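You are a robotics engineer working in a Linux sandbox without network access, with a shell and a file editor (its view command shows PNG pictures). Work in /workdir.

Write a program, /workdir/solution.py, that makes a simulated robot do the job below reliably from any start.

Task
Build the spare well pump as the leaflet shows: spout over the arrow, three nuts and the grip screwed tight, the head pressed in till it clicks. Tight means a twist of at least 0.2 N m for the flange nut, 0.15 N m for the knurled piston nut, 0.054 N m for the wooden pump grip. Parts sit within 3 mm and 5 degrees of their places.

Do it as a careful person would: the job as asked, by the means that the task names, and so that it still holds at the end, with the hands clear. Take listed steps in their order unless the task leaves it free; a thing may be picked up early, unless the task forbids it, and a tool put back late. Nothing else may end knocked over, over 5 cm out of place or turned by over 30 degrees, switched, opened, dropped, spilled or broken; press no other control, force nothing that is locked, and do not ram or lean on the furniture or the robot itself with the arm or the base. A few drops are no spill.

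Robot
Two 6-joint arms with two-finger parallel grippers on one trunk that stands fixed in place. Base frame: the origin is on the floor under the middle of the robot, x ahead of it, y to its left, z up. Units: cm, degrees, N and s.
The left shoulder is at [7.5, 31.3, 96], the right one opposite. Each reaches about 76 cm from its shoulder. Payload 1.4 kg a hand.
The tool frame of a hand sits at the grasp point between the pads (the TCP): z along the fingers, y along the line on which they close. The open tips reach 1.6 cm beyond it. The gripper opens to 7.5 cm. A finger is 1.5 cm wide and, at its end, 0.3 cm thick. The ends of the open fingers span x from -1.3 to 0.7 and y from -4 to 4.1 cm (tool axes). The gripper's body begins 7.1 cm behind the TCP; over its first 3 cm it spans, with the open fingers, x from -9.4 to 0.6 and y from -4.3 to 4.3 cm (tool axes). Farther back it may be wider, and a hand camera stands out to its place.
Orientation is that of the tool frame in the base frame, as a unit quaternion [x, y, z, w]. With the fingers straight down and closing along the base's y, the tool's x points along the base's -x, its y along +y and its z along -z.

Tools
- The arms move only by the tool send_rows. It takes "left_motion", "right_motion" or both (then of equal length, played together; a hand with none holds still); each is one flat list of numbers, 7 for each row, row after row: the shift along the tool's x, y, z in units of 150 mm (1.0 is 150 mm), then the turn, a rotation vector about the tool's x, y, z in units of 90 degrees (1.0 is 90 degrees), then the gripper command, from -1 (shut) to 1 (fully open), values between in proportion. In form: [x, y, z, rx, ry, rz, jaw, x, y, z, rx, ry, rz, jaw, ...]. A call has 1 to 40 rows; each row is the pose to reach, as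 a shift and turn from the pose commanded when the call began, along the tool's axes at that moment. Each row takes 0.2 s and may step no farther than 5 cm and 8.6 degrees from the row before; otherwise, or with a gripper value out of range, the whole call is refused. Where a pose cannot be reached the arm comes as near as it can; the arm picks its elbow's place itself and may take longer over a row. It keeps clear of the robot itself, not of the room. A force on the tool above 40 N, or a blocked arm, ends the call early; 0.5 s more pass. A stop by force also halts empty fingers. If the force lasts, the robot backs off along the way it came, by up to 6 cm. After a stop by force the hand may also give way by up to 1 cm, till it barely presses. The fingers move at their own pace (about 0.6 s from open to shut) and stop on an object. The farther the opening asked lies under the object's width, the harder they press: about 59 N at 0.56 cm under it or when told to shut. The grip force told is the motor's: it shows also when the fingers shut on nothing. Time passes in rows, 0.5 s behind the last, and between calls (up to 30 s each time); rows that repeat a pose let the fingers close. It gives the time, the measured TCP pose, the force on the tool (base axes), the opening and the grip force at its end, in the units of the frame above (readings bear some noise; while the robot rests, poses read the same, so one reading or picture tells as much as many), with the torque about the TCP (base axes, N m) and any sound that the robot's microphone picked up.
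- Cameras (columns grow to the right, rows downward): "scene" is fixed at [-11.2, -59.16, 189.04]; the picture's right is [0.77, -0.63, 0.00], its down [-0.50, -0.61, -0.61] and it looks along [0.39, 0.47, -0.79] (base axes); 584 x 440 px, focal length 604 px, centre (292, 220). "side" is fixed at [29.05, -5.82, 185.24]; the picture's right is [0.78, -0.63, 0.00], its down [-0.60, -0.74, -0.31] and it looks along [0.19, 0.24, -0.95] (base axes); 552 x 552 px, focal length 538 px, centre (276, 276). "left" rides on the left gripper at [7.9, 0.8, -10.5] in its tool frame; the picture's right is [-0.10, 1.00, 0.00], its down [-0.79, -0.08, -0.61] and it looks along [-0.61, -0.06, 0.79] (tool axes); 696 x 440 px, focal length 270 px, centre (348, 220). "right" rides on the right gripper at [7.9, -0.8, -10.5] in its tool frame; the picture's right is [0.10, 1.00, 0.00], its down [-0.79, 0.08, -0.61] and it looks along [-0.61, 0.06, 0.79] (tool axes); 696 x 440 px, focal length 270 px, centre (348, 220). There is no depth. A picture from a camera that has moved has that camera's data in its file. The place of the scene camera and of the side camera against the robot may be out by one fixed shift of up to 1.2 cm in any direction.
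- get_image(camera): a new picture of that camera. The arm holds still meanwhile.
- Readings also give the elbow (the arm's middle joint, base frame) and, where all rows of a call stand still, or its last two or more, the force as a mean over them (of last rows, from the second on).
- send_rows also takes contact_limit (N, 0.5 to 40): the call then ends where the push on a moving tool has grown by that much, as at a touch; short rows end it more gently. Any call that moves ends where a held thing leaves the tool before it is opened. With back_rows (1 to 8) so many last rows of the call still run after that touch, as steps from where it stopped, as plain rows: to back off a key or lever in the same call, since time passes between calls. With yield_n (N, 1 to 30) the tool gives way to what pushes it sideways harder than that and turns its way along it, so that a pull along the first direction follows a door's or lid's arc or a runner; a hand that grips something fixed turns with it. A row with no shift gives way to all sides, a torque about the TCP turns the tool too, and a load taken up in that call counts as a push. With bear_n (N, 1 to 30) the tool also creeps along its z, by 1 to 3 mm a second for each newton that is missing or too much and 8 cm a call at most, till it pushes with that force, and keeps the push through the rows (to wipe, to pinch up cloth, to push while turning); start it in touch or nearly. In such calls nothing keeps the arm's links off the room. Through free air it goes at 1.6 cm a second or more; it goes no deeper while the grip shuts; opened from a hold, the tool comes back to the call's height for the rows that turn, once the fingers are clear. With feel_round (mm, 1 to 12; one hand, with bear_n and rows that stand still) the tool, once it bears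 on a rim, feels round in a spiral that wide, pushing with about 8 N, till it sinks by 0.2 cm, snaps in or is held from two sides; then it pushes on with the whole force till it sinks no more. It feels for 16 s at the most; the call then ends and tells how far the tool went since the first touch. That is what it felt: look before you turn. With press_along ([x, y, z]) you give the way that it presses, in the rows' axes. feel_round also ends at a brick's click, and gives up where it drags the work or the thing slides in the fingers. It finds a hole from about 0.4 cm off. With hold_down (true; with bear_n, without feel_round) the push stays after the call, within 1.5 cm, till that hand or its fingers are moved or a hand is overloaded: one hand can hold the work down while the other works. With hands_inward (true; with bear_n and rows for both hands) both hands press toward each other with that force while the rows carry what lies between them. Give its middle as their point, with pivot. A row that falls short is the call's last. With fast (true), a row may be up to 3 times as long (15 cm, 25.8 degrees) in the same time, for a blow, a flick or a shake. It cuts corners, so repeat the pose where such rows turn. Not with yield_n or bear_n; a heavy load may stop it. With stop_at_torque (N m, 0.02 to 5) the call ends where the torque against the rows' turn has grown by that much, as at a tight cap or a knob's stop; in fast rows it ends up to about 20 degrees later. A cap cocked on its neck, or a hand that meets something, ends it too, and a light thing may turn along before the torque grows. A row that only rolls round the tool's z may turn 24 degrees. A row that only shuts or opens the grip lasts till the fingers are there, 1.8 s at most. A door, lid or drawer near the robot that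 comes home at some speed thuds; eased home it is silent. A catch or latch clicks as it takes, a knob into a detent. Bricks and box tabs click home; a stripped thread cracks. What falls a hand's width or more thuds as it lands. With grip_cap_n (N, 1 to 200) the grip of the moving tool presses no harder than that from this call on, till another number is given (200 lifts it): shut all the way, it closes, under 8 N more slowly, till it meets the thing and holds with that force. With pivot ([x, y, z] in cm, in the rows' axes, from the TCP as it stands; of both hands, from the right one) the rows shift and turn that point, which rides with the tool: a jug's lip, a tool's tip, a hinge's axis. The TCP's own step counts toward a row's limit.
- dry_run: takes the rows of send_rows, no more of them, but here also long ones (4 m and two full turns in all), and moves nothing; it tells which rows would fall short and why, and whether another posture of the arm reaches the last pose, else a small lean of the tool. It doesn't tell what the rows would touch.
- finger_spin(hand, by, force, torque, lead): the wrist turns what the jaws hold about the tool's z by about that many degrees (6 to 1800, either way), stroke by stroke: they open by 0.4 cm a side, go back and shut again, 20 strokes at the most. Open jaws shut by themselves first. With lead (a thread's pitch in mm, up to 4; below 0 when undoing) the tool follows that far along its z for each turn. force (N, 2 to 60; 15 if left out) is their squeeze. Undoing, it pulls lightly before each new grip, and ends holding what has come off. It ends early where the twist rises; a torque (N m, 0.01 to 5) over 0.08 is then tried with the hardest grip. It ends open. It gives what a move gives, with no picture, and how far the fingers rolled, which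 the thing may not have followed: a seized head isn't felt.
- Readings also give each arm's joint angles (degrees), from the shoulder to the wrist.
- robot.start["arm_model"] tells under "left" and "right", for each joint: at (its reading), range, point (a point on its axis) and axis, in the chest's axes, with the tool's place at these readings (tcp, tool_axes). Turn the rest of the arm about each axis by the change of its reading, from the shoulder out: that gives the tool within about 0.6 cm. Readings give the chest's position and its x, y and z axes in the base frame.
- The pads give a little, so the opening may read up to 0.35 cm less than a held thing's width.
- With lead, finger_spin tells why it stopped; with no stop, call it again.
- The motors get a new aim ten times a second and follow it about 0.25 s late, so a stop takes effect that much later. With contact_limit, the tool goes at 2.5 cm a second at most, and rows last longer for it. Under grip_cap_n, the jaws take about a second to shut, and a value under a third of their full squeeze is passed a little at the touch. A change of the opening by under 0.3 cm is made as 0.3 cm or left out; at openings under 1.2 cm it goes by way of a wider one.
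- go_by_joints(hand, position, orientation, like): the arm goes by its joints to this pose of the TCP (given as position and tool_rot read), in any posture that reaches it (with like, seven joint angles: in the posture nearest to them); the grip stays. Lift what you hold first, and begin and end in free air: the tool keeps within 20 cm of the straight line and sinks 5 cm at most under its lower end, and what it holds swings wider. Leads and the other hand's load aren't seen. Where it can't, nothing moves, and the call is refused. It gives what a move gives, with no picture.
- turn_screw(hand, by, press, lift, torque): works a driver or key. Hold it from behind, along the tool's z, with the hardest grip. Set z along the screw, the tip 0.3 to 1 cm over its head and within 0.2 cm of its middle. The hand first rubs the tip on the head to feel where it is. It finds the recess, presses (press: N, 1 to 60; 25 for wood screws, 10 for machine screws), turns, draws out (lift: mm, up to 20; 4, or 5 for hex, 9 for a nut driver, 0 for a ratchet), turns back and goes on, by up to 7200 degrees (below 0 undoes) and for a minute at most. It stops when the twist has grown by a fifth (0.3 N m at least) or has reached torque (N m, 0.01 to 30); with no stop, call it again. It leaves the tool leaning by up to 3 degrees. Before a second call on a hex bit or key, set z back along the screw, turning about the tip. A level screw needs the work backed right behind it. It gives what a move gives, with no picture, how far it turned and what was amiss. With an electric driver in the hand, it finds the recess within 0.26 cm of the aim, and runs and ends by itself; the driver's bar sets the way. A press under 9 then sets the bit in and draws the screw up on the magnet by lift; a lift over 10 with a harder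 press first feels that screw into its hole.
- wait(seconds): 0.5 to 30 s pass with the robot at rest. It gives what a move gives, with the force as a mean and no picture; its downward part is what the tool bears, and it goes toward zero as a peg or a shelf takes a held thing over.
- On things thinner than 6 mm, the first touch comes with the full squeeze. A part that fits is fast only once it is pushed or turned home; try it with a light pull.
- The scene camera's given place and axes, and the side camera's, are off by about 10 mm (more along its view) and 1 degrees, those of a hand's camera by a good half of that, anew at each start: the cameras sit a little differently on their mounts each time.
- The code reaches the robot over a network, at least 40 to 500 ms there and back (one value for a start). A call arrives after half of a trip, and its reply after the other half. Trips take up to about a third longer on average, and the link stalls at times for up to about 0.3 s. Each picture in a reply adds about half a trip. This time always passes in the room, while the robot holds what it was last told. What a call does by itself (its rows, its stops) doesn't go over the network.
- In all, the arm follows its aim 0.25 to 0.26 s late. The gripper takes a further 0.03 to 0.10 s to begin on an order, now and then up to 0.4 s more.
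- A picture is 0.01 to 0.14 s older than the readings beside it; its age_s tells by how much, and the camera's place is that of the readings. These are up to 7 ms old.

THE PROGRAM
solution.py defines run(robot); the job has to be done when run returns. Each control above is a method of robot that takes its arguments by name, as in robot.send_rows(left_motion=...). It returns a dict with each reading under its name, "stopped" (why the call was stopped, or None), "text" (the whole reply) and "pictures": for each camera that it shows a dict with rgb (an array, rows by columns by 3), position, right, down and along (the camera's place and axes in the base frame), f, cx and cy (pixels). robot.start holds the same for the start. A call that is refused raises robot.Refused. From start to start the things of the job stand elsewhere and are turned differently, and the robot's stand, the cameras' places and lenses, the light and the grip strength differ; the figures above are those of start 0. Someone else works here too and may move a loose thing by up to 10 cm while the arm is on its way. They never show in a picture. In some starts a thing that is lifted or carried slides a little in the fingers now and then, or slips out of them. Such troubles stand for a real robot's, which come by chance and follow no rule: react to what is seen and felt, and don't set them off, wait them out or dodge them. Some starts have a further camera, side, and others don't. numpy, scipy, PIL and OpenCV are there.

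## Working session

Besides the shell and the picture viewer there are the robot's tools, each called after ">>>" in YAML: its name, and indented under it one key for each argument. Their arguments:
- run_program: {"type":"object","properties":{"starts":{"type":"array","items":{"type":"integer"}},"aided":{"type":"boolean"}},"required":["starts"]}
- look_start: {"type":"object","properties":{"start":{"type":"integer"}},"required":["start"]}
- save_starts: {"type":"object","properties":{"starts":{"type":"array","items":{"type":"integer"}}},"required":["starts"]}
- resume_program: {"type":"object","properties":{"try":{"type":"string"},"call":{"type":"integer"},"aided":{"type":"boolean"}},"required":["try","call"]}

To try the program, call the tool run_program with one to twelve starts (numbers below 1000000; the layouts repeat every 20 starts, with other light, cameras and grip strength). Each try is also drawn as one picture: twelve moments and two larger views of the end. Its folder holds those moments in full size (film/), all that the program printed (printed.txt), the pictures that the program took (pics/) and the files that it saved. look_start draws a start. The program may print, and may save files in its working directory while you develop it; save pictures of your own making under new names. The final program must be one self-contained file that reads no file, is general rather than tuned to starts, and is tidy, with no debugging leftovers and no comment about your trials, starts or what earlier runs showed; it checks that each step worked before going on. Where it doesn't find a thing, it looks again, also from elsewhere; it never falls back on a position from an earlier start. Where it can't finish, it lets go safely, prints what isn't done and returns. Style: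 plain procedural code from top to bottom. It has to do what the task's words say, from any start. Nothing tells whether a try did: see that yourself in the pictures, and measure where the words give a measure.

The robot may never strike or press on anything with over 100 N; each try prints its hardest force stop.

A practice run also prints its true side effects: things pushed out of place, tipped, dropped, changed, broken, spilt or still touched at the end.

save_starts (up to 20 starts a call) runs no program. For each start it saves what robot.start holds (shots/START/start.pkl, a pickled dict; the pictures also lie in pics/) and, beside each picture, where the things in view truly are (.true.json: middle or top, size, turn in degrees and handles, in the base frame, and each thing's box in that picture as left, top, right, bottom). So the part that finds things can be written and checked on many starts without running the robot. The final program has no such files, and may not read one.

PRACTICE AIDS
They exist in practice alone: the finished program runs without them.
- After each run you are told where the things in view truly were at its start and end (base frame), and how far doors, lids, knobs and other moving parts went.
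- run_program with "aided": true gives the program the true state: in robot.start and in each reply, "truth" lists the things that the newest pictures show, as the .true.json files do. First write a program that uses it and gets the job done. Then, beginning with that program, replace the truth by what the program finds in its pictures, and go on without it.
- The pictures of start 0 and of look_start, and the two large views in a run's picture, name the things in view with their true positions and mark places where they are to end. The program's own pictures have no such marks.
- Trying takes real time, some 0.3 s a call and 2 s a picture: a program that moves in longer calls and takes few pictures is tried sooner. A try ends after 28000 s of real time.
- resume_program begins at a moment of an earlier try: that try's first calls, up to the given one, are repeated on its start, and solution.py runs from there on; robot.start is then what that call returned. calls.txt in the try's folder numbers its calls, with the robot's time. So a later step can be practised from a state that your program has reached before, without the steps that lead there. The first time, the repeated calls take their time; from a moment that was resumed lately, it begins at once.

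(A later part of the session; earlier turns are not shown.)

```bash
cd /workdir; cat src/k_foot.py src/m_run.py
```

```text
# ---------------------------------------------------------------- bringing the foot within reach of both hands

# Drawn by a stud, the foot turns about a point this far along the line of its studs; the pull that it takes.
TRAIL, PULL = 18.0, 11.0


def strain(points):
    """How far a place for the foot is outside of where both hands work at ease."""
    far = np.max([norm((points - shoulder(hand))[..., :2]) for hand in HANDS], 0)
    return np.max([far - 56.5, points[..., 0] - 52.5, 50.5 - points[..., 0], 0 * far], 0)


def foot_goal():
    """The nearest handy pose at which the foot is free on the board, its arrow toward the robot."""
    outline = SHAPES['foot'].at[::10] * (-1, -1, 0)
    bodies = obstacles(['foot', *SMALL_PARTS, *carried('foot')]) + racks()
    spots = grid(np.arange(46, 70), np.arange(-12, 25), BOARD_TOP)
    for spot in spots[np.argsort(4 * strain(spots) + norm(spots - where('foot')[:3, 3]))]:
        if inside_board(outline + spot).min() > 0 and distance(outline + spot + 2 * Z, bodies, 6).min() > 4.5:
            return shift(*spot) @ turn(Z, 180)
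    raise Trouble('there is no room for the foot')


def dragged(T, key, way):
    """The poses through which the foot goes when a stud is drawn along a straight way."""
    poses, count = [T], int(norm(way)) + 1
    for _ in range(count):
        stud = apply(poses[-1], GRASPS[key].point)
        line = unit((stud - poses[-1][:3, 3]) * (1, 1, 0))
        angle = np.degrees(np.cross(line, way / count)[2] / TRAIL)
        poses.append(shift(*way / count) @ turn(Z, angle, stud) @ poses[-1])
    return poses


def next_drag(T, goal):
    """Which stud to draw next and along what way, or None if the foot is near enough to its goal."""
    skew = wrap(bearing(goal[:3, 0]) - bearing(T[:3, 0]))
    near = norm((goal - T)[:2, 3])
    if abs(skew) < 10 and (near < 1.5 or near < 4 and strain(T[:3, 3]) < 2):
        return None
    ahead = goal @ turn(Z, np.clip(skew, -50, 50) - skew)
    ways = {key: (apply(ahead, GRASPS[key].point) - apply(T, GRASPS[key].point)) * (1, 1, 0) for key in ('stud1', 'stud2')}
    for key, way in ways.items():
        across = np.cross(Z, unit((apply(T, GRASPS[key].point) - T[:3, 3]) * (1, 1, 0)))
        way += across * np.clip(skew / 15, -5, 5) * (abs(skew) > 30)
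    key = max(ways, key=lambda key: norm(ways[key]))
    return key, ways[key] * min(1, 12 / norm(ways[key]))


def foot_track(goal):
    poses = [where('foot')]
    for _ in range(20):
        drag = next_drag(poses[-1], goal)
        if drag:
            poses += dragged(poses[-1], *drag)[2::2]
    return [(SHAPES['foot'], T) for T in poses + [goal]]


def off_track(name, track):
    """Tells whether a part is out of the way of the foot, and, if it is the standing piston, of the hands."""
    points = apply(where(name), SHAPES[name].at[::5])
    points[:, 2] = BOARD_TOP + 0.7
    if name == 'piston' and where(name)[2, 2] > 0.5:
        return distance(points, track, 9).min() > 5 and norm((lanes() - where(name)[:3, 3])[:, :2]).min() > 7.5
    return distance(points, track, 9).min() > 2


def find_foot(hand, guess, stud):
    """Finds how the foot has turned about the stud by which it was drawn."""
    view, moves = picture(hand), grid(*[np.arange(-1.5, 1.6, 0.3)] * 2, 0)
    turned = [turn(Z, angle, stud) @ guess for angle in range(-24, 25, 3)]
    masked = [(view, uncovered(view, view.hands))]
    scores = np.array([match(SHAPES['foot'], T, moves, masked, 0.15) for T in turned])
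    i, j = np.unravel_index(scores.argmax(), scores.shape)
    lay('foot', shift(*moves[j]) @ turned[i])
    view.report = digest(view)
    expect('foot', view)


def plan_drag(goal):
    """The stud, the way, the hand and the hold for the next drag, or None."""
    key, way = next_drag(where('foot'), goal)
    other = 'stud1' if key == 'stud2' else 'stud2'
    for key, way in ((key, way), (key, way / 2), (other, 6 * unit((goal - where('foot'))[:3, 3]))):
        poses, point = dragged(where('foot'), key, way), GRASPS[key].point

        def rate(hand, holds):
            return np.min([clearance(hand, shift(*apply(T, point) - apply(poses[0], point)) @ poses[0] @ holds,
                                     GRASPS[key].opening, obstacles(['foot']) + [(FAR_STUD[key], T)]) - 0.5
                           for T in (poses[0], poses[len(poses) // 2], poses[-1])], 0)

        taker = choose_hold(key, poses[0], (40, 30, 50, 60), rate)
        if taker:
            return key, way, *taker
    return None


def drag(key, way, hand, hold):
    reach(hand, key, hold)
    shut_on(hand, GRASPS[key], 200)
    start, stud = where(hand), apply(where('foot'), GRASPS[key].point)
    steps = np.linspace(0, 1, int(norm(way) / 0.7) + 2)
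    for share, pull in ((steps[:1], PULL), (steps[1:], PULL), (steps[-1:], 0)):
        if not push(hand, [(shift(*way * s) @ start, stud + way * s, pull * unit(way)) for s in share]):
            break
    moved = (where(hand) - start)[:3, 3] * (1, 1, 0)
    set_jaws(hand, GRASPS[key].opening, 2)
    go(hand, shift(z=3) @ where(hand) @ shift(z=-5))
    find_foot(hand, dragged(where('foot'), key, moved)[-1], stud + moved)


def place_foot():
    goal = foot_goal()
    world.site = goal[:3, 3]
    for _ in range(30):
        if not next_drag(where('foot'), goal):
            world.site, world.track = where('foot')[:3, 3], []
            return
        track = foot_track(goal)
        world.track = track[::3] + track[-1:]
        blocking = [name for name in SMALL_PARTS if not on_seat(name) and not off_track(name, track)]
        if blocking:
            name = min(blocking, key=lambda name: where(name)[0, 3] - 50 * (name == 'piston'))
            move_aside(name, partial(off_track, name, track))
        else:
            plan = make_way(partial(plan_drag, goal))
            if not plan:
                raise Trouble('the foot is out of reach')
            drag(*plan)
    raise Trouble('the foot does not get to its place')


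# ---------------------------------------------------------------- the survey

# Two sets of places to look from, for the left hand: point, heading, pitch and opening.
LOOKOUTS = ((((30, 10, 106), 0, 18, 0.0), ((34, 15, 100), 35, 10, OPEN), ((38, 28, 100), 0, 15, 0.0),
             ((36, 22, 101), -65, 18, OPEN)),
            (((36, 44, 99), -25, 20, OPEN), ((44, 30, 98), -35, 25, 0.0), ((30, 20, 98), -10, 0, OPEN),
             ((38, 8, 102), -15, 25, 0.0)))


def arrow_shows(T, views):
    """How much lighter than the plate the place of the white arrow is, if the foot is at the pose T."""
    arrow, plate = (apply(T, level([(3.8, -y), (3.8, y), (4.3, -y / 2), (4.3, y / 2)], 1.45)) for y in (0.4, 4))
    score = 0
    for view in views:
        seen = in_picture(view, arrow) & ~hidden(view.T[:3, 3], arrow, view.hands + [(SHAPES['foot'], T)])
        light, dark = (view.tone[sample(view.tone, project(view, points)[0])].min(1) for points in (arrow, plate))
        score += (light[seen] - np.median(dark) - 0.12).sum()
    return score


def face_foot(views, earlier):
    """Turns the foot's model, which fits either way round, as it was earlier or else as its arrow shows."""
    ways = where('foot'), where('foot') @ turn(Z, 180)
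    lay('foot', max(ways, key=lambda T: arrow_shows(T, views) if earlier is None else T[:3, 0] @ earlier[:3, 0]))


def seam_shows(T, view):
    """How sharply the picture changes where the knurled half begins, if the nut is at the pose T."""
    rings = apply(T, [circle(1.2, z) for z in np.linspace(1.04, 1.29, 6)])
    seen = ~hidden(view.T[:3, 3], apply(T, circle(1.25, 1.29)), view.hands + obstacles() + [(SHAPES['board'], where('board'))])
    tones = cv2.remap(view.tone, project(view, rings)[0].astype(np.float32), None, cv2.INTER_LINEAR)
    return norm(np.diff(tones, axis=0))[:, seen].sum()


def face_knurl():
    """Looks closely at the lying knurled nut, whose model fits either way round, and turns that as its seam shows."""
    middle = apply(where('knurl'), MARKS['knurl'][1])
    hand = 'left' if middle[1] > 0 else 'right'
    watch(hand, middle)
    view = look(hand)
    expect('knurl', view)
    ways = where('knurl'), where('knurl') @ shift(z=2.58) @ turn(X, 180)
    lay('knurl', max(ways, key=lambda T: seam_shows(T, view)))
    digest(view)


def look_round():
    views = []
    park_both()
    for hand, s in SIDE.items():
        for (x, y, z), heading, pitch, gap in LOOKOUTS[world.surveys % 2]:
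            T = aim((x, y * s, z), heading * s, pitch)
            if find_way(hand, T, OPEN):
                travel(hand, T, gap)
                views.append(picture(hand))
        park(hand)
    world.surveys += 1
    return views


def is_lost(name, reports):
    if name not in world.frames:
        return True
    verdicts = [report[name] for report in reports if name in report and not report[name].vague]
    missed = sum(v.size for v in verdicts if poor(v)) > sum(v.size for v in verdicts if not poor(v))
    return (any if world.frames[name].parent is None else all)((missed, world.misses[name] >= MISSES))


def get_bearings(views):
    """Finds the board and, by it and by the fingers, how the arms and the cameras truly stand."""
    find_board(views)
    for hand in HANDS:
        find_lens(hand, [view for view in views if view.hand == hand])
    for view in views:
        paint(view)
    misfits = sum(agreement(report) < 0.8 for report in digest_again(views))
    if misfits > len(views) / 3 or max(norm(world.errors[hand][18:]) for hand in HANDS) > 4:
        start_filter(world.reply)
        raise Trouble('the board does not fit the pictures')


def survey(views):
    """Finds the board and every part that isn't where it was last seen."""
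    if 'board' not in world.frames:
        get_bearings(views)
    things_may_slide(2)
    reports, earlier = digest_again(views), where('foot') if 'foot' in world.frames else None
    for view in views:
        paint(view)
    for group in (LARGE_PARTS, LARGE_PARTS, SMALL_PARTS, SMALL_PARTS):
        lost = [name for name in group if is_lost(name, reports)]
        lost = [name for name in lost if 'foot' not in lost or name not in carried('foot')]
        found = search(lost, views)
        if 'foot' in found:
            digest_again(views)
            face_foot(views, earlier)
        elif 'foot' in lost:
            raise Trouble('the foot is not to be seen')
        for name in group:
            world.misses[name] = MISSES if name in lost and name not in found and not on_seat(name, 1.5) else 0
            if name in found:
                world.covered.discard(name)
                world.done = [step for step in world.done if step.part != name or name == 'foot' and on_seat('barrel')]
            elif on_seat(name, 1.5) and (world.frames[name].parent is None or name in lost):
                seat(name, SEATS[name].rest, (0.1, 0.1, 0.2, 1, 1, 5))
        reports = digest_again(views) if lost else reports
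    for name in ('gasket', 'grip'):
        if name in world.frames:
            world.racks.setdefault(name, where(name))


# ---------------------------------------------------------------- the job

def free_hands():
    """Opens empty hands, and leaves what the others hold on its seat or on the board."""
    for hand in HANDS:
        if hand not in world.grasp and where(hand)[2, 3] < 97 and world.jaw[hand] < OPEN:
            set_jaws(hand, max(world.gap[hand] + 1.4, world.jaw[hand]), 2, grip_cap_n=200)
            withdraw(hand)
    for hand, grasp in list(world.grasp.items()):
        if grasp.part == 'piston' and (carried('piston') or on_seat('piston')):
            return_piston()
        elif on_seat(grasp.part):
            let_go(hand, SEATS[grasp.part].base)
        else:
            set_down(hand)


def begin(robot):
    world.robot, world.reply = robot, robot.start
    start_filter(robot.start)
    world.sent, world.jaw = dict(world.read), dict.fromkeys(HANDS, OPEN)
    world.trim = {hand: np.eye(4) for hand in HANDS}
    world.grasp, world.misses, world.failures, world.done = {}, Counter(), Counter(), []
    world.racks, world.track = {}, []
    world.surveys, world.clicked = 0, False


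def work():
    """Goes through the steps; after a trouble it frees the hands, looks round and takes the step up again."""
    unsure = not world.surveys
    while len(world.done) < len(STEPS):
        step = next(step for step in STEPS if step not in world.done)
        needed = PARTS if step is STEPS[0] else ('foot', step.part)
        try:
            if unsure or any(world.misses[name] >= MISSES for name in needed):
                free_hands()
                survey(look_round())
                for name in needed:
                    if world.misses[name] >= MISSES:
                        raise Trouble(f'the {name} is not to be seen')
                if where('knurl')[2, 2] < 0.5 and not world.misses['knurl']:
                    face_knurl()
                unsure = False
            else:
                step.action()
                world.done.append(step)
        except (Trouble, world.robot.Refused) as trouble:
            print(f'While trying to {step.label}: {trouble}.')
            world.failures[step.label] += 1
            unsure = True
            if world.failures[step.label] > 5:
                return


def run(robot):
    begin(robot)
    work()
    for closing in (free_hands, park_both):
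        try:
            closing()
        except (Trouble, robot.Refused) as trouble:
            print(f'While clearing the hands: {trouble}.')
    left = [step.label for step in STEPS if step not in world.done]
    print('Not done: ' + '; '.join(left) + '.' if left else 'The pump is built.')
```

```bash
cd /workdir; cat src/i_handle.py
```

```text
# ---------------------------------------------------------------- taking and setting down

# For each grasp: the part, the point on it between the pads, its width there, how far out on the pads, the squeeze.
GRASPS = {key: SimpleNamespace(part=part, point=np.array(point, float), width=width, pads=np.array([0.15, 0, out]),
                               squeeze=squeeze, opening=min(width + 1.8, OPEN), least=width - (0.6 if squeeze else 2))
          for key, part, point, width, out, squeeze in (
              ('stud1', 'foot', (0, -STUD_Y, 5.2), 0.76, 0.6, 200), ('stud2', 'foot', (0, STUD_Y, 5.2), 0.76, 0.6, 200),
              ('gasket', 'gasket', (0, 0, 0.15), GASKET_WIDTH, 1.2, None), ('poppet', 'poppet', (0, 0, 2.8), 1.26, 1.15, 30),
              ('barrel', 'barrel', (0, 0, 10.6), 5.56, 0.0, 200), ('nut1', 'nut1', (0, 0, 1.1), 2.62, 1.0, 30),
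              ('nut2', 'nut2', (0, 0, 1.1), 2.62, 1.0, 30), ('piston', 'piston', (0, 0, 15.0), 0.78, 0.3, 200),
              ('neck', 'piston', (0, 0, 13.05), 0.78, 1.2, 200), ('shank', 'piston', (0, 0, 10.0), 0.78, 0.95, 7),
              ('disc', 'piston', (0, 0, 0.15), 4.06, 1.1, 200), ('faces', 'piston', (0, 0, 0.7), 1.39, 2.45, 200),
              ('seal', 'seal', (0, 0, 1.25), 4.24, 1.15, 15), ('knurl', 'knurl', (0, 0, 2.05), 2.44, 0.9, 40),
              ('head', 'head', (0, 0, 1.3), 5.76, 0.9, 200), ('grip', 'grip', (0, 0, 2.77), 2.16, 0.2, 200))}


def hold_on(key, heading, pitch):
    """The tool's pose in a part's own frame when it has that grasp."""
    return aim(GRASPS[key].point, heading, pitch) @ shift(*-GRASPS[key].pads)


def heading_of(T):
    return wrap(bearing(T[:3, 1]) - 90)


def upright(hold, point, heading):
    """The tool's pose when a part, held as given, stands upright on a point."""
    return shift(*point) @ turn(Z, heading - heading_of(hold)) @ hold


def holds_for(key, T, pitches):
    """Ways to hold a part that is at the pose T: from all round if it stands, else from its ends or its sides."""
    if T[2, 2] > 0.5:
        headings = (90, -90) if key in ('gasket', 'grip') else range(0, 360, 10)
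        return [hold_on(key, heading, pitch) for pitch in pitches for heading in headings]
    return [inverse(T) @ aim(apply(T, GRASPS[key].point), bearing(T[:3, 2]) + back, pitch) @ shift(*-GRASPS[key].pads)
            for pitch in (0, 10, -10, 20, -20, 30, 40, 50) for back in ((90, 270) if key == 'faces' else (0, 180))]


def room_to_take(hand, key, poses):
    """How free a hand is at each of these poses, on its way in and on its way up."""
    name, poses = GRASPS[key].part, np.array(poses)
    bodies = obstacles([name] + carried(name))
    return np.min([clearance(hand, P, GRASPS[key].opening, bodies) + extra
                   for P, extra in ((poses, 0.3), (poses @ shift(z=-4), -0.3), (shift(z=3) @ poses, 0))], 0)


def choose_hold(key, T, pitches, rate=None):
    """The hand and the hold that suit best at the pose T, and by rate(hand, holds) for what comes after, or None."""
    holds, best = np.array(holds_for(key, T, pitches)), (0, None)
    for hand in HANDS:
        free = room_to_take(hand, key, T @ holds)
        good = np.nonzero(free > 0.45)[0]
        if len(good):
            later = rate(hand, holds[good]) if rate else np.ones(len(good))
            scores = (np.minimum(free[good], 1.5) + joints(hand, T @ holds[good])[1].clip(max=30) / 40
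                      + 2 * np.minimum(later, 1.5) - 0.3 * good / len(holds) - 9 * (later < 0.3))
            best = max(best, (scores.max(), (hand, holds[good[scores.argmax()]])), key=lambda entry: entry[0])
    return best[1]


def shows(name, view):
    verdict = view.report.get(name)
    return verdict and (verdict.vague or verdict.size > 20 and not poor(verdict))


def expect(name, *views):
    """Makes sure that the views don't speak against a part's being where it is thought to be."""
    if not any(shows(name, view) for view in views) and any(poor(view.report[name]) for view in views if name in view.report):
        world.misses[name] = MISSES
        raise Trouble(f'the {name} is not where it should be')


def inspect_disc(hand, T):
    """Looks at the disc of the standing piston, which is out of sight from the pose T at the top of its rod."""
    watch(hand, apply(where('piston'), Z), T[:3, 1])
    expect('piston', look(hand))


def reach(hand, key, hold):
    """Brings the open fingers round a part, looking on the way."""
    grasp = GRASPS[key]
    make_room(hand)
    if world.frames[grasp.part].parent is None:
        loosen(grasp.part, (0.15, 0.15, 0, 0, 0, 1), shift(*apply(where(grasp.part), grasp.point)))
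        if key == 'piston':
            inspect_disc(hand, where('piston') @ hold)
    travel(hand, where(grasp.part) @ hold @ shift(z=-4), grasp.opening)
    expect(grasp.part, look(hand))
    go(hand, where(grasp.part) @ hold @ shift(z=-1.5))
    look(hand)
    settle(hand, where(grasp.part) @ hold, [grasp.pads], 0.13, 1.0)


def shut_on(hand, grasp, squeeze):
    set_jaws(hand, 0.0, 3, grip_cap_n=squeeze)
    if abs(world.gap[hand] + 0.15 - grasp.width) > 0.45:
        raise Trouble(f'the {grasp.part} is not between the fingers')


def take_hold(hand, key):
    """Shuts the jaws on a part, which then rides with the hand, centred between the pads."""
    grasp = GRASPS[key]
    if key == 'gasket':
        set_jaws(hand, grasp.width - 0.8, 3)
    else:
        shut_on(hand, grasp, grasp.squeeze)
    loosen(grasp.part, (0.06, 0.4, 0.06, 3, 1, 3), where(hand) @ shift(*grasp.pads))
    attach(grasp.part, hand)
    world.grasp[hand] = grasp
    for _ in range(2):
        across = where(hand)[:3, 1]
        points = apply(where(grasp.part), grasp.point + np.outer((-0.6, 0.6), Z))
        learn([across @ point_rows(grasp.part, point, hand) for point in points],
              (where(hand)[:3, 3] - points) @ across, (0.05, 0.05))


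def release(hand, parent=None):
    """Notes that a hand holds nothing any more."""
    grasp = world.grasp.pop(hand)
    if world.frames[grasp.part].parent == hand:
        attach(grasp.part, parent)
    loosen(grasp.part, (0.1, 0.1, 0.1, 1, 1, 1))
    return grasp


def let_go(hand, parent=None):
    set_jaws(hand, release(hand, parent).opening, 2, grip_cap_n=200)
    withdraw(hand)


def withdraw(hand):
    world.trim[hand] = np.eye(4)
    go(hand, where(hand) @ shift(z=-4))


def slacken(hand, amount=1.0):
    """Allows that the held part has slid or swung between the pads."""
    grasp = world.grasp[hand]
    loosen(grasp.part, np.array((0.15, 0.02, 0.15, 0.4, 2.5, 0.4)) * amount, where(hand) @ shift(*grasp.pads))


def pick(hand, key, hold):
    reach(hand, key, hold)
    take_hold(hand, key)
    go(hand, shift(z=3.5) @ where(hand))
    slacken(hand)
    expect(GRASPS[key].part, look(hand))


def take_from(hand, key, heading, pitch):
    """Takes hold of an upright part with the fingers toward heading; the other hand lets go of it."""
    name = GRASPS[key].part
    giver = world.frames[name].parent
    reach(hand, key, hold_on(key, heading - bearing(where(name)[:3, 0]), pitch))
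    take_hold(hand, key)
    if giver in HANDS:
        let_go(giver)
        slacken(hand)
        look_both(hand)


def supposing(poses, test):
    """The outcome of a test if some parts were at other poses."""
    frames = world.frames
    world.frames = {**frames, **{name: SimpleNamespace(parent=None, T=T) for name, T in poses.items()}}
    outcome = test()
    world.frames = frames
    return outcome


def lanes():
    """Points along which the hands have to pass before the piston goes in."""
    ends = [(shoulder(hand), world.site) for hand in HANDS]
    for name in ('gasket', 'barrel'):
        if not on_seat(name):
            ends += [(shoulder('left'), where(name)[:3, 3]), (world.site, where(name)[:3, 3])]
    return np.vstack([np.linspace(a, b, 30) for a, b in ends])


def racks():
    """The places where the gasket and the grip were kept."""
    return [(SHAPES[name], T) for name, T in world.racks.items()]


def spare_spots(name):
    """Free spots on the board, the handiest first."""
    spots = apply(where('board'), grid(np.arange(-12.5, 13, 2.5), np.arange(-38, 39, 2.5), 0))
    free = distance(spots + Z, obstacles([name] + carried(name)) + racks() + world.track, 12)
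    far = np.min([norm((spots - shoulder(hand))[:, :2]) for hand in HANDS], 0)
    scores = free.clip(max=8) - 0.15 * np.abs(far - 42) - 0.08 * norm(spots - where(name)[:3, 3])
    if name == 'piston':
        scores += 0.7 * norm((spots[:, None] - lanes())[..., :2]).min(1).clip(max=17)
    order = np.argsort(-scores)
    return spots[order[(free > MARKS[name][2] + 2)[order]]]


def spare_poses(hand, name, hold):
    """The poses at which a hand can leave a part; the gasket and the grip go back where they were."""
    if name in world.racks:
        sets = [[world.racks[name] @ turn(Z, angle) for angle in (90, -90)]]
    else:
        ways = [np.eye(4)] + [shift(z=1.2) @ turn(Y, angle) for angle in (90, -90) if name == 'knurl']
        sets = ([shift(*spot) @ turn(Z, angle) @ way for angle in range(0, 360, 15)]
                for spot in spare_spots(name) for way in ways)
    choices = []
    for poses in map(np.array, sets):
        free = room_to_take(hand, name, poses @ hold)
        if free.max() > 0.4:
            choices.append(poses[(np.minimum(free, 0.8) + joints(hand, poses @ hold)[1] / 100).argmax()])
    return choices


def set_down(hand, test=lambda: True):
    """Sets the held part down on a free spot, if need be on its rim, and if possible so that a test passes."""
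    name = world.grasp[hand].part

    def hold():
        return (shift(z=MARKS[name][2] * np.sin(np.radians(lean))) @ turn(Y, lean)
                @ upright(inverse(world.frames[name].T), (0, 0, 0), 0))

    for lean in (0, 12, 24):
        choices = spare_poses(hand, name, hold())
        if choices:
            break
    else:
        raise Trouble(f'there is no place to set the {name} down')
    T = next((T for T in choices if supposing({name: T}, test)), min(choices, key=lambda T: strain(T[:3, 3])))
    make_room(hand)
    travel(hand, shift(z=2) @ T @ hold())
    slacken(hand)
    look(hand)
    settle(hand, shift(z=0.5) @ T @ hold(), [world.grasp[hand].pads], 0.2, 1.0)
    go(hand, shift(z=-0.15) @ T @ hold(), step=0.3)
    yaw = bearing((inverse(T) @ where(name))[:3, 0])
    let_go(hand)
    lay(name, T @ turn(Z, yaw))
    if name == 'piston':
        inspect_disc(hand, where(hand))
    else:
        expect(name, look(hand))


def make_way(plan, keep=()):
    """Moves aside the loose parts that are in the way of a plan, and gives that plan, or None."""
    if plan():
        return plan()
    away = {name: shift(z=-99) for name in SMALL_PARTS if world.frames[name].parent is None and name not in keep}
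    if supposing(away, plan):
        for name in sorted(away, key=lambda name: name == 'piston'):
            others = {other: away[other] for other in away if other != name}
            if supposing(others, plan):
                away = others
        for name in list(away):
            del away[name]
            move_aside(name, partial(supposing, away, plan), keep)
    return plan()


def move_aside(name, test, keep=()):
    if name == 'piston' and where(name)[2, 2] < 0.5:
        return stand_piston(test, keep)
    taker = make_way(lambda: choose_hold(name, where(name), SEATS[name].pitches + (25, 15)), (name, *keep))
    if not taker:
        raise Trouble(f'the {name} is out of reach')
    pick(taker[0], name, taker[1])
    set_down(taker[0], test)


def plan_raising():
    """The hand, the hold and the shifts that raise the lying piston by its rod, about the rim of its disc, or None."""
    T = where('piston')
    rim, point = apply(T, unit(T[2, :3] * (-1, -1, 0)) * 2.03), apply(T, GRASPS['shank'].point)
    arc = [turn(unit(np.cross(T[:3, 2], Z)), share * between(T[:3, 2], Z), rim) for share in np.linspace(0, 1, 16)]
    shifts = [shift(*apply(A, point) - point) for A in arc]
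    shifts.append(shift(z=4) @ shifts[-1])

    def rate(hand, holds):
        return np.min([clearance(hand, S @ T @ holds, 1.0, obstacles(['piston']) + [(DISC, A @ T)])
                       for S, A in zip(shifts[1::3], arc[1::3] + arc[-1:])], 0)

    taker = choose_hold('shank', T, (), rate)
    return taker and (*taker, shifts)


def plan_drawing():
    """The hand, the hold and the way by which the lying piston can be drawn to where it can be raised, or None."""
    T = where('piston')
    for way in np.outer(range(6, 28, 3), -where('board')[:3, 0]):
        swept = np.vstack([apply(T, SHAPES['piston'].at[::5]) + share * way for share in np.linspace(0, 1, 12)])
        if distance(swept, obstacles(['piston'])).min() > 0.5 and supposing({'piston': shift(*0.6 * way) @ T}, plan_raising):
            taker = choose_hold('faces', T, (), lambda hand, holds: room_to_take(hand, 'faces', shift(*way) @ T @ holds))
            return taker and (*taker, way)
    return None


def draw_piston(hand, hold, way):
    reach(hand, 'faces', hold)
    shut_on(hand, GRASPS['faces'], 200)
    start = where(hand)
    for step in (0.6 * Z, way + 0.6 * Z, way):
        go(hand, shift(*step) @ start, step=1.0)
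    lay('piston', shift(*(where(hand) - start)[:2, 3]) @ where('piston'))
    set_jaws(hand, GRASPS['faces'].opening, 2)
    withdraw(hand)
    expect('piston', look(hand))


def stand_piston(test, keep):
    """Raises the lying piston by its rod, which turns between the lightly shut pads, and stands it on the board."""
    if not make_way(plan_raising, ('piston', *keep)) and make_way(plan_drawing, ('piston', *keep)):
        draw_piston(*plan_drawing())
    plan = make_way(plan_raising, ('piston', *keep))
    if not plan:
        raise Trouble('the piston is out of reach')
    (hand, hold, shifts), T = plan, where('piston')
    reach(hand, 'shank', hold)
    for attempt in range(1, 13):
        take_hold(hand, 'shank')
        if world.reply[hand + '_grip_force'] < 13:
            break
        set_jaws(hand, release(hand).opening + 0.37 * attempt % 0.6, 2)
    else:
        raise Trouble('the fingers press too hard on the rod')
    start = where(hand)
    send({hand: [(command(hand, S @ start), 0.0) for S in shifts + shifts[-1:] * 3]})
    trailing = turn(unit(np.cross(Z, T[:3, 2])), 2 * world.reply[hand + '_grip_force'])
    hanging = shift(*apply(where(hand), GRASPS['shank'].pads)) @ trailing @ shift(*-GRASPS['shank'].point)
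    set_frame('piston', hand, inverse(where(hand)) @ hanging, (0.05, 0.05, 0.3, 0.5, 0.5, 0.1))
    slacken(hand, 2)
    expect('piston', look(hand))
    set_down(hand, test)


# ---------------------------------------------------------------- fitting parts together

# For each part: what it goes on and where it enters that, how far down it sinks by itself and how far in the end,
# how closely it has to be lined up, and the pitches and the headings, for the left hand, that suit for it.
SEATS = {name: SimpleNamespace(base=base, point=point, rest=rest, home=home, tolerance=tolerance, pitches=pitches,
                               headings=headings)
         for name, base, point, rest, home, tolerance, pitches, headings in (
             ('gasket', 'foot', (0, 0, STUD_TOP), 2.9, 2.9, 0.07, (35, 25, 45), (-90,)),
             ('poppet', 'foot', (0, 0, FLANGE_TOP), 1.54, 1.54, 0.08, (40, 30, 50), (-50, -70, -30)),
             ('barrel', 'foot', (0, 0, STUD_TOP), 2.6, 2.6, 0.07, (45, 55, 35, 65), (-50,)),
             ('nut1', 'foot', (0, -STUD_Y, STUD_TOP), 0.97, 1.8, 0.06, (50, 45, 40), (-55, -35, -15, 5, 25)),
             ('nut2', 'foot', (0, STUD_Y, STUD_TOP), 0.97, 1.8, 0.06, (50, 45, 40), (-55, -35, -15, 5, 25)),
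             ('piston', 'barrel', (0, 0, BARREL_HEIGHT), 10.2, 10.2, 0.08, (70, 60, 80), (-45, -30, -60)),
             ('seal', 'piston', (0, 0, ROD_TOP), 15.05, 15.05, 0.07, (45, 35, 55), (-45, -30, -60)),
             ('knurl', 'piston', (0, 0, ROD_TOP), 14.1, 14.9, 0.06, (50, 40, 55), (-45, -30, -60)),
             ('head', 'piston', (0, 0, ROD_TOP), 6.4, 6.85, 0.06, (45, 35, 55), (-40, -30, -55)),
             ('grip', 'piston', (0, 0, ROD_TOP), 1.03, 1.42, 0.06, (45, 40, 50, 35), (-45, -55, -35)))}

# A part is aimed a little short of its seat, since on the rim it slides away from the robot.
LEAD = -0.03


def entry(name):
    return apply(where(SEATS[name].base), SEATS[name].point)


def depth_of(name):
    return (entry(name) - where(name)[:3, 3]) @ where(SEATS[name].base)[:3, 2]


def off_centre(name):
    return (where(name)[:3, 3] - entry(name)) @ where(SEATS[name].base)[:3, :2]


def on_seat(name, margin=0.0):
    """Tells whether a part has entered its seat, or is within a margin of that."""
    return (name in SEATS and SEATS[name].base in world.frames and name in world.frames
            and norm(off_centre(name)) < 0.6 + margin and 0.2 - margin < depth_of(name) < SEATS[name].home + 0.6)


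def centre(name):
    """Takes in that a part has entered its seat, which leaves it little play."""
    rows = where(SEATS[name].base)[:3, :2].T @ point_rows(name, where(name)[:3, 3], SEATS[name].base)
    learn(rows, -off_centre(name), np.full(2, 0.15 if name == 'piston' else 0.06))


def piston_may_lean():
    """Allows that the piston has moved in the barrel, as far as the parts that guide it let it."""
    loosen('piston', (0.1, 0.1, 0, 0.3, 0.3, 0))
    for name in ('piston', 'head', 'grip'):
        if on_seat(name) and depth_of(name) > 0.6:
            centre(name)


def seat(name, depth, doubt):
    """Enters a part as sitting at some depth on its seat."""
    base = SEATS[name].base
    yaw = bearing((inverse(where(base)) @ where(name))[:3, 0])
    set_frame(name, base, shift(*SEATS[name].point) @ shift(z=-depth) @ turn(Z, yaw), doubt)


def over_seat(name, hold, heading, height):
    """The tool's pose when a part, held as given, is at some height over its entry, the fingers toward heading."""
    T = upright(hold, entry(name) + (LEAD, 0, height), heading)
    if name in ('gasket', 'barrel'):
        period = 360 if name == 'barrel' else 180
        skew = bearing(where('foot')[:3, 0]) - bearing((T @ inverse(hold))[:3, 0])
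        T = turn(Z, (skew + period / 2) % period - period / 2, entry(name)) @ T
    return T


def held_at(name, heading, height):
    return over_seat(name, inverse(world.frames[name].T), heading, height)


def holes(name):
    """The points of a held part that have to meet their counterparts, in the tool's axes."""
    ys = (STUD_Y, -STUD_Y) if name in ('gasket', 'barrel') else (0,)
    return apply(world.frames[name].T, [(0, y, 0) for y in ys])


def room_at_seat(name, hand, holds, heading):
    """For each hold on a part, how free the hand is over the seat and where it lets go."""
    bodies = obstacles([name] + carried(name) + ['piston'] * (SEATS[name].base == 'piston'))
    lowest = {'seal': 6.5, 'knurl': 6.0}.get(name, SEATS[name].rest)
    return np.min([clearance(hand, [over_seat(name, hold, heading, height) for hold in holds], GRASPS[name].opening, bodies)
                   + extra for height, extra in ((2, 0), (-lowest, 0.8))], 0)


def plan_fetch(name):
    """The hand, the hold and the heading at the seat for a part, or None."""
    def rates(hand, holds):
        return np.array([room_at_seat(name, hand, holds, heading * SIDE[hand]).clip(max=1.5) - 0.05 * i
                         for i, heading in enumerate(SEATS[name].headings)])

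    taker = choose_hold(name, where(name), SEATS[name].pitches, lambda hand, holds: rates(hand, holds).max(0))
    return taker and (*taker, SEATS[name].headings[rates(taker[0], taker[1:]).argmax()] * SIDE[taker[0]])


def fetch(name):
    """Takes a part and brings it over its seat, with the other hand's camera on it; gives hand and heading."""
    for _ in range(3):
        plan = not (name == 'piston' and where(name)[2, 2] < 0.5) and make_way(partial(plan_fetch, name), (name,))
        if plan:
            break
        move_aside(name, partial(plan_fetch, name))
    else:
        raise Trouble(f'no hand can bring the {name} to its place')
    hand, hold, heading = plan
    pick(hand, name, hold)
    if room_at_seat(name, hand, [inverse(world.frames[name].T)], heading)[0] < -0.4:
        raise Trouble(f'the {name} has swung too far in the fingers')
    travel(hand, held_at(name, heading, 2))
    watch(OTHER[hand], entry(name))
    expect(name, *look_at_seat(hand, name))
    return hand, heading


def look_at_seat(hand, name, slack=1.0):
    slacken(hand, slack)
    if SEATS[name].base == 'piston':
        piston_may_lean()
    return look_both(hand)


def misses_at(hand, name, heading):
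    """How far the holes of a held part are from where they should be just over its seat."""
    return apply(held_at(name, heading, 0.35), holes(name)) - apply(where(hand), holes(name))


def line_up(hand, name, heading):
    """Brings a held part right over its seat, with both cameras."""
    for _ in range(5):
        if norm(misses_at(hand, name, heading)[:, :2]).max() > 0.5:
            go(hand, shift(z=max(depth_of(name) + 1.5, 0)) @ where(hand), step=0.5)
            settle(hand, held_at(name, heading, 1.5), holes(name), 0.2)
        settle(hand, held_at(name, heading, 0.35), holes(name), 0.8 * SEATS[name].tolerance)
        look_at_seat(hand, name, 0)
        if norm(misses_at(hand, name, heading) * (1, 1, 0.3)).max() < SEATS[name].tolerance:
            break


def sinks(hand, name, heading, depth):
    """Lowers a held part to some depth in its seat, rubs it round if it stays on the rim, and tells whether it went."""
    def is_in():
        look_at_seat(hand, name)
        misses = misses_at(hand, name, heading)
        return misses[:, 2].min() > depth - 0.05 and norm(misses[:, :2]).max() < 0.5

    go(hand, held_at(name, heading, -depth), step=0.15)
    if is_in():
        return True
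    if name == 'gasket':
        return False
    T, ways = held_at(name, heading, 0.4 - depth), [apply(turn(Z, 45 * i), X) for i in range(16)] + [0 * X]
    push(hand, [(shift(*0.12 * way) @ T, entry(name), 1.5 * way - 4 * Z) for way in ways])
    go(hand, held_at(name, heading, -depth - 0.2), step=0.3)
    return is_in()


def enter(hand, name, heading):
    """Lines a held part up over its seat and lets it in by the first few millimetres."""
    for _ in range(5):
        line_up(hand, name, heading)
        if all(sinks(hand, name, heading, depth) for depth in ((0.7, 2.1) if carried(name) else (0.7,))):
            return centre(name)
        go(hand, held_at(name, heading, 0.8), step=0.3)
        look_at_seat(hand, name)
    raise Trouble(f'the {name} does not go in')


def bring_in(name):
    """Ends with a part in a hand and entered into its seat; gives hand and heading."""
    def rate(hand, holds):
        return np.array([1.5 - abs(heading_of(where(name) @ hold) + 50 * SIDE[hand]) / 60 for hold in holds])

    if on_seat(name):
        taker = choose_hold(name, where(name), SEATS[name].pitches, rate)
        if not taker:
            raise Trouble(f'the {name} is out of reach')
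        hand, hold = taker
        reach(hand, name, hold)
        take_hold(hand, name)
        watch(OTHER[hand], entry(name))
        return hand, heading_of(where(hand))
    hand, heading = fetch(name)
    enter(hand, name, heading)
    return hand, heading
```

```bash
cd /workdir; cat src/l_steps.py src/j_screw.py
```

```text
# ---------------------------------------------------------------- the steps of the leaflet

def sits_right(name):
    return on_seat(name) and depth_of(name) > SEATS[name].home - 0.25 and between(where(name)[:3, 2], Z) < 5


def lay_in(name):
    """Lowers the gasket, the poppet or the barrel onto the foot."""
    if sits_right(name):
        park_both()
        watch('left', entry(name))
        expect(name, look('left'))
    else:
        hand, heading = bring_in(name)
        go(hand, held_at(name, heading, 0.5 * (name == 'gasket') - SEATS[name].home), step=0.4)
        let_go(hand, 'foot')
        if name == 'gasket':
            seat(name, SEATS[name].home, (0.1, 0.1, 0.1, 0.5, 0.5, 1))
        else:
            loosen(name, (0.1, 0.1, 0.3, 1, 1, 1))
        expect(name, *look_both(hand))
    if not sits_right(name):
        raise Trouble(f'the {name} does not sit right')
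    world.covered |= {'gasket': {'gasket'}, 'barrel': {'poppet'}}.get(name, set())


def put_on_nut(name):
    if where('nut1')[1, 3] < where('nut2')[1, 3] and not on_seat('nut1') and not on_seat('nut2'):
        left, right = where('nut2'), where('nut1')
        lay('nut1', left)
        lay('nut2', right)
    if not on_seat(name):
        hand, _ = bring_in(name)
        let_go(hand, 'foot')
        find_on_seat(name, [picture(hand) for hand in HANDS])


def tighten_nuts():
    jobs = {hand: find_strokes(hand, name, (60, 65, 55, 50, 45)) for hand, name in zip(HANDS, ('nut1', 'nut2'))}
    for group in [jobs] if not world.failures['tighten the flange nuts'] else [{hand: jobs[hand]} for hand in HANDS]:
        run_down(group)
        for hand, job in group.items():
            tighten(hand, job, 0.28)


def lower_piston(hand, heading):
    go(hand, held_at('piston', heading, 0.2 - SEATS['piston'].home), step=0.6)
    slacken(hand)
    look_both(hand)
    if depth_of('piston') < SEATS['piston'].home - 1:
        raise Trouble('the piston does not go down the barrel')
    let_go(hand, 'barrel')
    seat('piston', SEATS['piston'].home, (0.15, 0.15, 0.03, 0.5, 0.5, 0.1))
    world.covered |= set(carried('piston'))
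    expect('piston', *look_both(hand))


def insert_piston():
    lower_piston(*bring_in('piston'))


def thread_on(name):
    """Lets the seal or the knurled nut down the rod as far as the barrel's mouth, and lets it slide on from there."""
    if not on_seat(name) or depth_of(name) < 8:
        hand, heading = bring_in(name)
        go(hand, upright(inverse(world.frames[name].T), entry('piston') + 0.3 * Z, heading), step=0.4)
        look_at_seat(hand, name)
        if not on_seat(name):
            raise Trouble(f'the {name} is not on the rod')
        if depth_of(name) > 5:
            go(hand, upright(inverse(world.frames[name].T), entry('piston') - 0.3 * Z, heading), step=0.2)
        else:
            go(hand, where(hand), step=0.4)
        let_go(hand, 'piston')
        piston_may_lean()
        if depth_of(name) < 6 and all(shows(name, view) for view in look_both(hand)):
            raise Trouble(f'the {name} does not slide down the rod')
    seat(name, SEATS[name].rest, (0.05, 0.05, 0.1, 1, 1, 0.1))
    world.covered.add(name)
    world.misses[name] = 0
    look_both('left')


def raise_piston(hand, height):
    heading = heading_of(where(hand))
    go(hand, held_at('piston', heading, height), step=0.8)
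    settle(hand, shift(z=height + depth_of('piston')) @ where(hand), [world.grasp[hand].pads], 0.25, 1.0)
    slacken(hand)
    if height < 0:
        centre('piston')


def tighten_knurl():
    """Runs the nut down while a hand holds the rod, and tightens it while a hand holds the piston's disc."""
    take_from('right', 'piston', 70, 85)
    raise_piston('right', -0.9)
    watch('left', apply(where('piston'), (0, 0, 3)))
    look_both('right')
    world.covered -= {'seal', 'knurl'}
    view = picture('left')
    find_on_seat('knurl', [view])
    expect('seal', view)
    run_down({'left': find_strokes('left', 'knurl', (90, 80))})
    withdraw('left')
    raise_piston('right', 2.6)
    look_both('right')
    take_from('left', 'disc', -65, 90)
    job = find_strokes('right', 'knurl', (80, 90, 70))
    begin_strokes('right', job)
    tighten('right', job, 0.2)
    return_piston()


def return_piston():
    """Lets the piston that a hand holds back down the barrel."""
    hand = world.frames['piston'].parent
    if world.grasp[hand] is GRASPS['disc']:
        hand = OTHER[hand]
        take_from(hand, 'piston', -60 * SIDE[hand], 85)
    heading = heading_of(where(hand))
    watch(OTHER[hand], entry('piston'))
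    if not on_seat('piston'):
        enter(hand, 'piston', heading)
    lower_piston(hand, heading)


def press_head():
    hand, heading = bring_in('head')

    def over_mouth(height):
        return upright(inverse(world.frames['head'].T), entry('piston') + height * Z, heading)

    if depth_of('head') < 5.5:
        go(hand, over_mouth(0.5), step=0.4)
        watch(OTHER[hand], entry('piston'))
        for _ in range(2):
            look_at_seat(hand, 'head')
            settle(hand, over_mouth(0.3), holes('head'), 0.06)
        world.clicked = False
        go(hand, over_mouth(-0.5), step=0.15)
    for force in (12, 19, 25, 29, 33):
        if not world.clicked:
            push(hand, [(over_mouth(-0.5), entry('piston'), -force * Z)])
    push(hand, [(over_mouth(-0.5), entry('piston'), 0 * Z)])
    let_go(hand, 'barrel')
    loosen('head', (0.1, 0.1, 0.3, 1, 1, 0))
    expect('head', *look_both(hand))
    if not world.clicked or depth_of('head') < SEATS['head'].home - 0.25 or between(where('head')[:3, 2], Z) > 4:
        raise Trouble('the head has not clicked home')


def twist_grip(hand, holder):
    """Bears down on the grip and turns it against the held rod; gives the twist that this takes."""
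    T, point, felt = where(hand), where('grip')[:3, 3], []
    for force in (0, 14):
        if force:
            shut_on(holder, GRASPS['neck'], 200)
        for angle in (0, -12, -24):
            push(hand, [(turn(Z, angle, point) @ T, point, -force * Z)])
        felt.append(twist_on(hand, 'grip'))
        set_jaws(holder, GRASPS['neck'].width + 1.4, 2)
        push(hand, [(turn(Z, angle, point) @ T, point, 0 * Z) for angle in (-24, 0)])
    return felt[1] - felt[0]


def square_grip(hand, job):
    """Turns the piston by its neck until the grip is in line with the studs."""
    middle, span = (job.first + job.last) / 2, job.last - job.first
    for _ in range(5):
        skew = np.clip((bearing(where('foot')[:3, 0]) - bearing(where('grip')[:3, 0]) + 90) % 180 - 90, -span, span)
        if abs(skew) < 2.5:
            return
        make_room(hand)
        go(hand, stroke_pose(job, middle), job.gap)
        send({hand: sweep(hand, job, middle, middle - skew / 2, job.gap, 8)})
        set_jaws(hand, 0.0, 3)
        send({hand: sweep(hand, job, middle - skew / 2, middle + skew / 2, 0.0, 16)})
        set_jaws(hand, job.gap, 2)
        world.frames['grip'].T = world.frames['grip'].T @ turn(Z, skew)
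        loosen('grip', (0.1, 0.1, 0, 0, 0, 8))
        withdraw(hand)
        watch(OTHER[hand], apply(where('grip'), GRASPS['grip'].point))
        expect('grip', *look_both(hand))
    raise Trouble('the grip is not in line with the studs')


def screw_on_grip():
    """Holds the grip on the rod while the other hand turns the rod into it."""
    hand, heading = bring_in('grip')
    other = OTHER[hand]
    go(hand, held_at('grip', heading, -0.3 - max(depth_of('grip'), SEATS['grip'].rest)), step=0.15)
    look_at_seat(hand, 'grip')
    job = find_strokes(other, 'neck', (92, 85))
    job.first, job.last = job.last, job.first
    for degrees in [1900] + 6 * [750]:
        begin_strokes(other, job)
        for _ in range(degrees // (3 * (job.last - job.first))):
            three_strokes({other: job})
        go(other, stroke_pose(job, (job.first + job.last) / 2))
        twist = twist_grip(hand, other)
        withdraw(other)
        go(hand, held_at('grip', heading, -SEATS['grip'].home - 0.3), step=0.2)
        look_at_seat(hand, 'grip')
        if twist > 0.1 and depth_of('grip') > SEATS['grip'].home - 0.15:
            break
    else:
        raise Trouble('the grip does not get tight')
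    let_go(hand, 'barrel')
    expect('grip', *look_both(hand))
    square_grip(other, job)


STEPS = [SimpleNamespace(label=label, part=part, action=action) for label, part, action in (
    ('bring the foot within reach', 'foot', place_foot),
    ('lay the gasket on', 'gasket', partial(lay_in, 'gasket')),
    ('put the poppet in', 'poppet', partial(lay_in, 'poppet')),
    ('set the barrel on', 'barrel', partial(lay_in, 'barrel')),
    ('put the first flange nut on', 'nut1', partial(put_on_nut, 'nut1')),
    ('put the second flange nut on', 'nut2', partial(put_on_nut, 'nut2')),
    ('tighten the flange nuts', 'barrel', tighten_nuts),
    ('put the piston in', 'piston', insert_piston),
    ('put the seal on', 'seal', partial(thread_on, 'seal')),
    ('put the knurled nut on', 'knurl', partial(thread_on, 'knurl')),
    ('tighten the knurled nut', 'knurl', tighten_knurl),
    ('press the head in', 'head', press_head),
    ('screw the grip on', 'grip', screw_on_grip))]


# ---------------------------------------------------------------- screwing

def find_on_seat(name, views):
    """Finds how far down its stud or rod a part sits, and lets it ride with that from now on."""
    depths = np.arange(SEATS[name].rest - (0.05 if name == 'knurl' else 0.7), SEATS[name].home + 0.3, 0.05)
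    scores = match(SHAPES[name], where(SEATS[name].base) @ shift(*SEATS[name].point), -np.outer(depths, Z),
                   [(view, uncovered(view, view.hands)) for view in views], 0.05)
    seat(name, depths[scores.argmax()], (0.03, 0.03, 0.1, 1, 1, 0.1))
    for view in views:
        view.report = digest(view)
    expect(name, *views)


def plan_strokes(hand, key, pitches):
    """The hold and the widest free range of headings for turning a part clockwise about its axis, or None."""
    name, other = GRASPS[key].part, where(OTHER[hand]) if carried(OTHER[hand]) else None
    headings, bodies, best = np.arange(130, -131, -5), obstacles([name, 'seal'] if name == 'knurl' else [name]), (0, None)
    for pitch in pitches:
        job = SimpleNamespace(key=key, hold=hold_on(key, 0, pitch), gap=GRASPS[key].width + 1.4)
        poses = np.array([stroke_pose(job, heading) for heading in headings])
        sunk = shift(z=0 if name == 'piston' else depth_of(name) - SEATS[name].home) @ poses
        free = np.minimum(*(clearance(hand, P, job.gap, bodies, other=other) for P in (poses, sunk)))
        free[1:][np.abs(np.diff(joints(hand, poses)[0][:, :3], axis=0)).max(1) > 7] = 0
        for count in range(5, 18):
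            room = np.lib.stride_tricks.sliding_window_view(free, count).min(1)
            score = count + 10 * min(room.max(), 0.7) + min(room.max(), 2)
            if room.max() > 0.2 and score > best[0]:
                windows = np.nonzero(room > room.max() - 0.08)[0]
                job.first = headings[windows[len(windows) // 2]]
                job.last = job.first - 5 * (count - 1)
                best = (score, job)
    return best[1]


def find_strokes(hand, key, pitches):
    job = make_way(partial(plan_strokes, hand, key, pitches))
    if not job:
        raise Trouble(f'the {hand} hand has no room to turn the {GRASPS[key].part}')
    return job


def stroke_pose(job, heading):
    grasp = GRASPS[job.key]
    return shift(*apply(where(grasp.part), grasp.point) - grasp.point + 0.3 * Z) @ turn(Z, heading) @ job.hold


def sweep(hand, job, start, end, gap, count=5):
    """Rows that work the jaws and then take a hand round the job's axis, easing in and out."""
    shares = (1 - np.cos(np.linspace(0, np.pi, count + 1))) / 2
    return [(command(hand, stroke_pose(job, start + share * (end - start))), gap) for share in shares]


def begin_strokes(hand, job):
    middle = (job.first + job.last) / 2
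    travel(hand, stroke_pose(job, middle) @ shift(z=-3), job.gap)
    expect(GRASPS[job.key].part, look(hand))
    settle(hand, stroke_pose(job, middle), [GRASPS[job.key].pads], 0.15, 1.0)
    world.trim[hand] = pose(step_of(world.trim[hand]) * (0.5, 0.5, 0.5, 0, 0, 0))
    send({hand: sweep(hand, job, middle, job.first, job.gap)}, fast=True)


def three_strokes(jobs):
    """Turns parts on by three quick strokes, with one hand or with both; after a stop the hands begin anew."""
    legs = {}
    for hand, job in jobs.items():
        shut = 0.1 if job.key == 'neck' else GRASPS[job.key].width - 0.35
        legs[hand] = 3 * (sweep(hand, job, job.first, job.last, shut) + sweep(hand, job, job.last, job.first, job.gap))
    if not send(legs, fast=True):
        for hand, job in jobs.items():
            set_jaws(hand, job.gap, 2)
            go(hand, shift(z=0.3) @ where(hand) @ shift(z=-3))
            look(hand)
        for hand, job in jobs.items():
            begin_strokes(hand, job)


def run_down(jobs):
    """Turns nuts down their threads until they sink no farther."""
    depths = {hand: [] for hand in jobs}
    for hand, job in jobs.items():
        begin_strokes(hand, job)
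    while jobs:
        three_strokes(jobs)
        things_may_slide(1)
        for hand, job in list(jobs.items()):
            loosen(job.key, (0, 0, 0.1, 0, 0, 0))
            if OTHER[hand] in world.grasp:
                slacken(OTHER[hand], 0.5)
            look(hand)
            depths[hand].append(depth_of(job.key))
            stalled = len(depths[hand]) > 3 and depths[hand][-1] < max(depths[hand][:-3]) + 0.05
            if stalled and depths[hand][-1] < SEATS[job.key].home - 0.25:
                raise Trouble(f'the {job.key} does not run down its thread')
            if stalled or depths[hand][-1] > SEATS[job.key].home - 0.02:
                jobs = {other: jobs[other] for other in jobs if other != hand}


def twist_on(hand, name):
    """The twist, in N m, with which a part resists a hand that turns it clockwise."""
    lever = (where(hand) - where(name))[:3, 3] / 100
    return world.reply[hand + '_wrist_torque'][2] + np.cross(lever, world.reply[hand + '_force'])[2]


def hard_stroke(hand, job, enough):
    """One slow stroke with the hardest grip, cut short at enough twist; gives the highest twist that it met."""
    go(hand, stroke_pose(job, job.first), job.gap)
    shut_on(hand, GRASPS[job.key], 200)
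    headings, felt = np.linspace(job.first, max(job.last, job.first - 60), 6), []
    for start, end in zip(headings, headings[1:]):
        rows = sweep(hand, job, start, end, 0.0, 2)[1:]
        send({hand: rows + rows[-1:] * 3})
        felt.append(twist_on(hand, job.key))
        if felt[-1] > enough:
            break
    set_jaws(hand, job.gap, 4)
    friction = twist_on(hand, job.key)
    go(hand, stroke_pose(job, end))
    send({hand: sweep(hand, job, end, job.first, job.gap)}, fast=True)
    return max(felt) - friction


def tighten(hand, job, twist):
    """Makes hard strokes until two of them have met this twist."""
    felt = []
    while sum(value > twist for value in felt) < 2:
        if len(felt) == 20:
            raise Trouble(f'the {job.key} does not get tight')
        felt.append(hard_stroke(hand, job, twist + 0.12))
        things_may_slide(1.5)
        loosen(job.key, (0, 0, 0.03, 0, 0, 0))
        if OTHER[hand] in world.grasp:
            slacken(OTHER[hand], 0.5)
        look(hand)
    if depth_of(job.key) < SEATS[job.key].home - 0.25:
        raise Trouble(f'the {job.key} is stuck above its seat')
    withdraw(hand)
```

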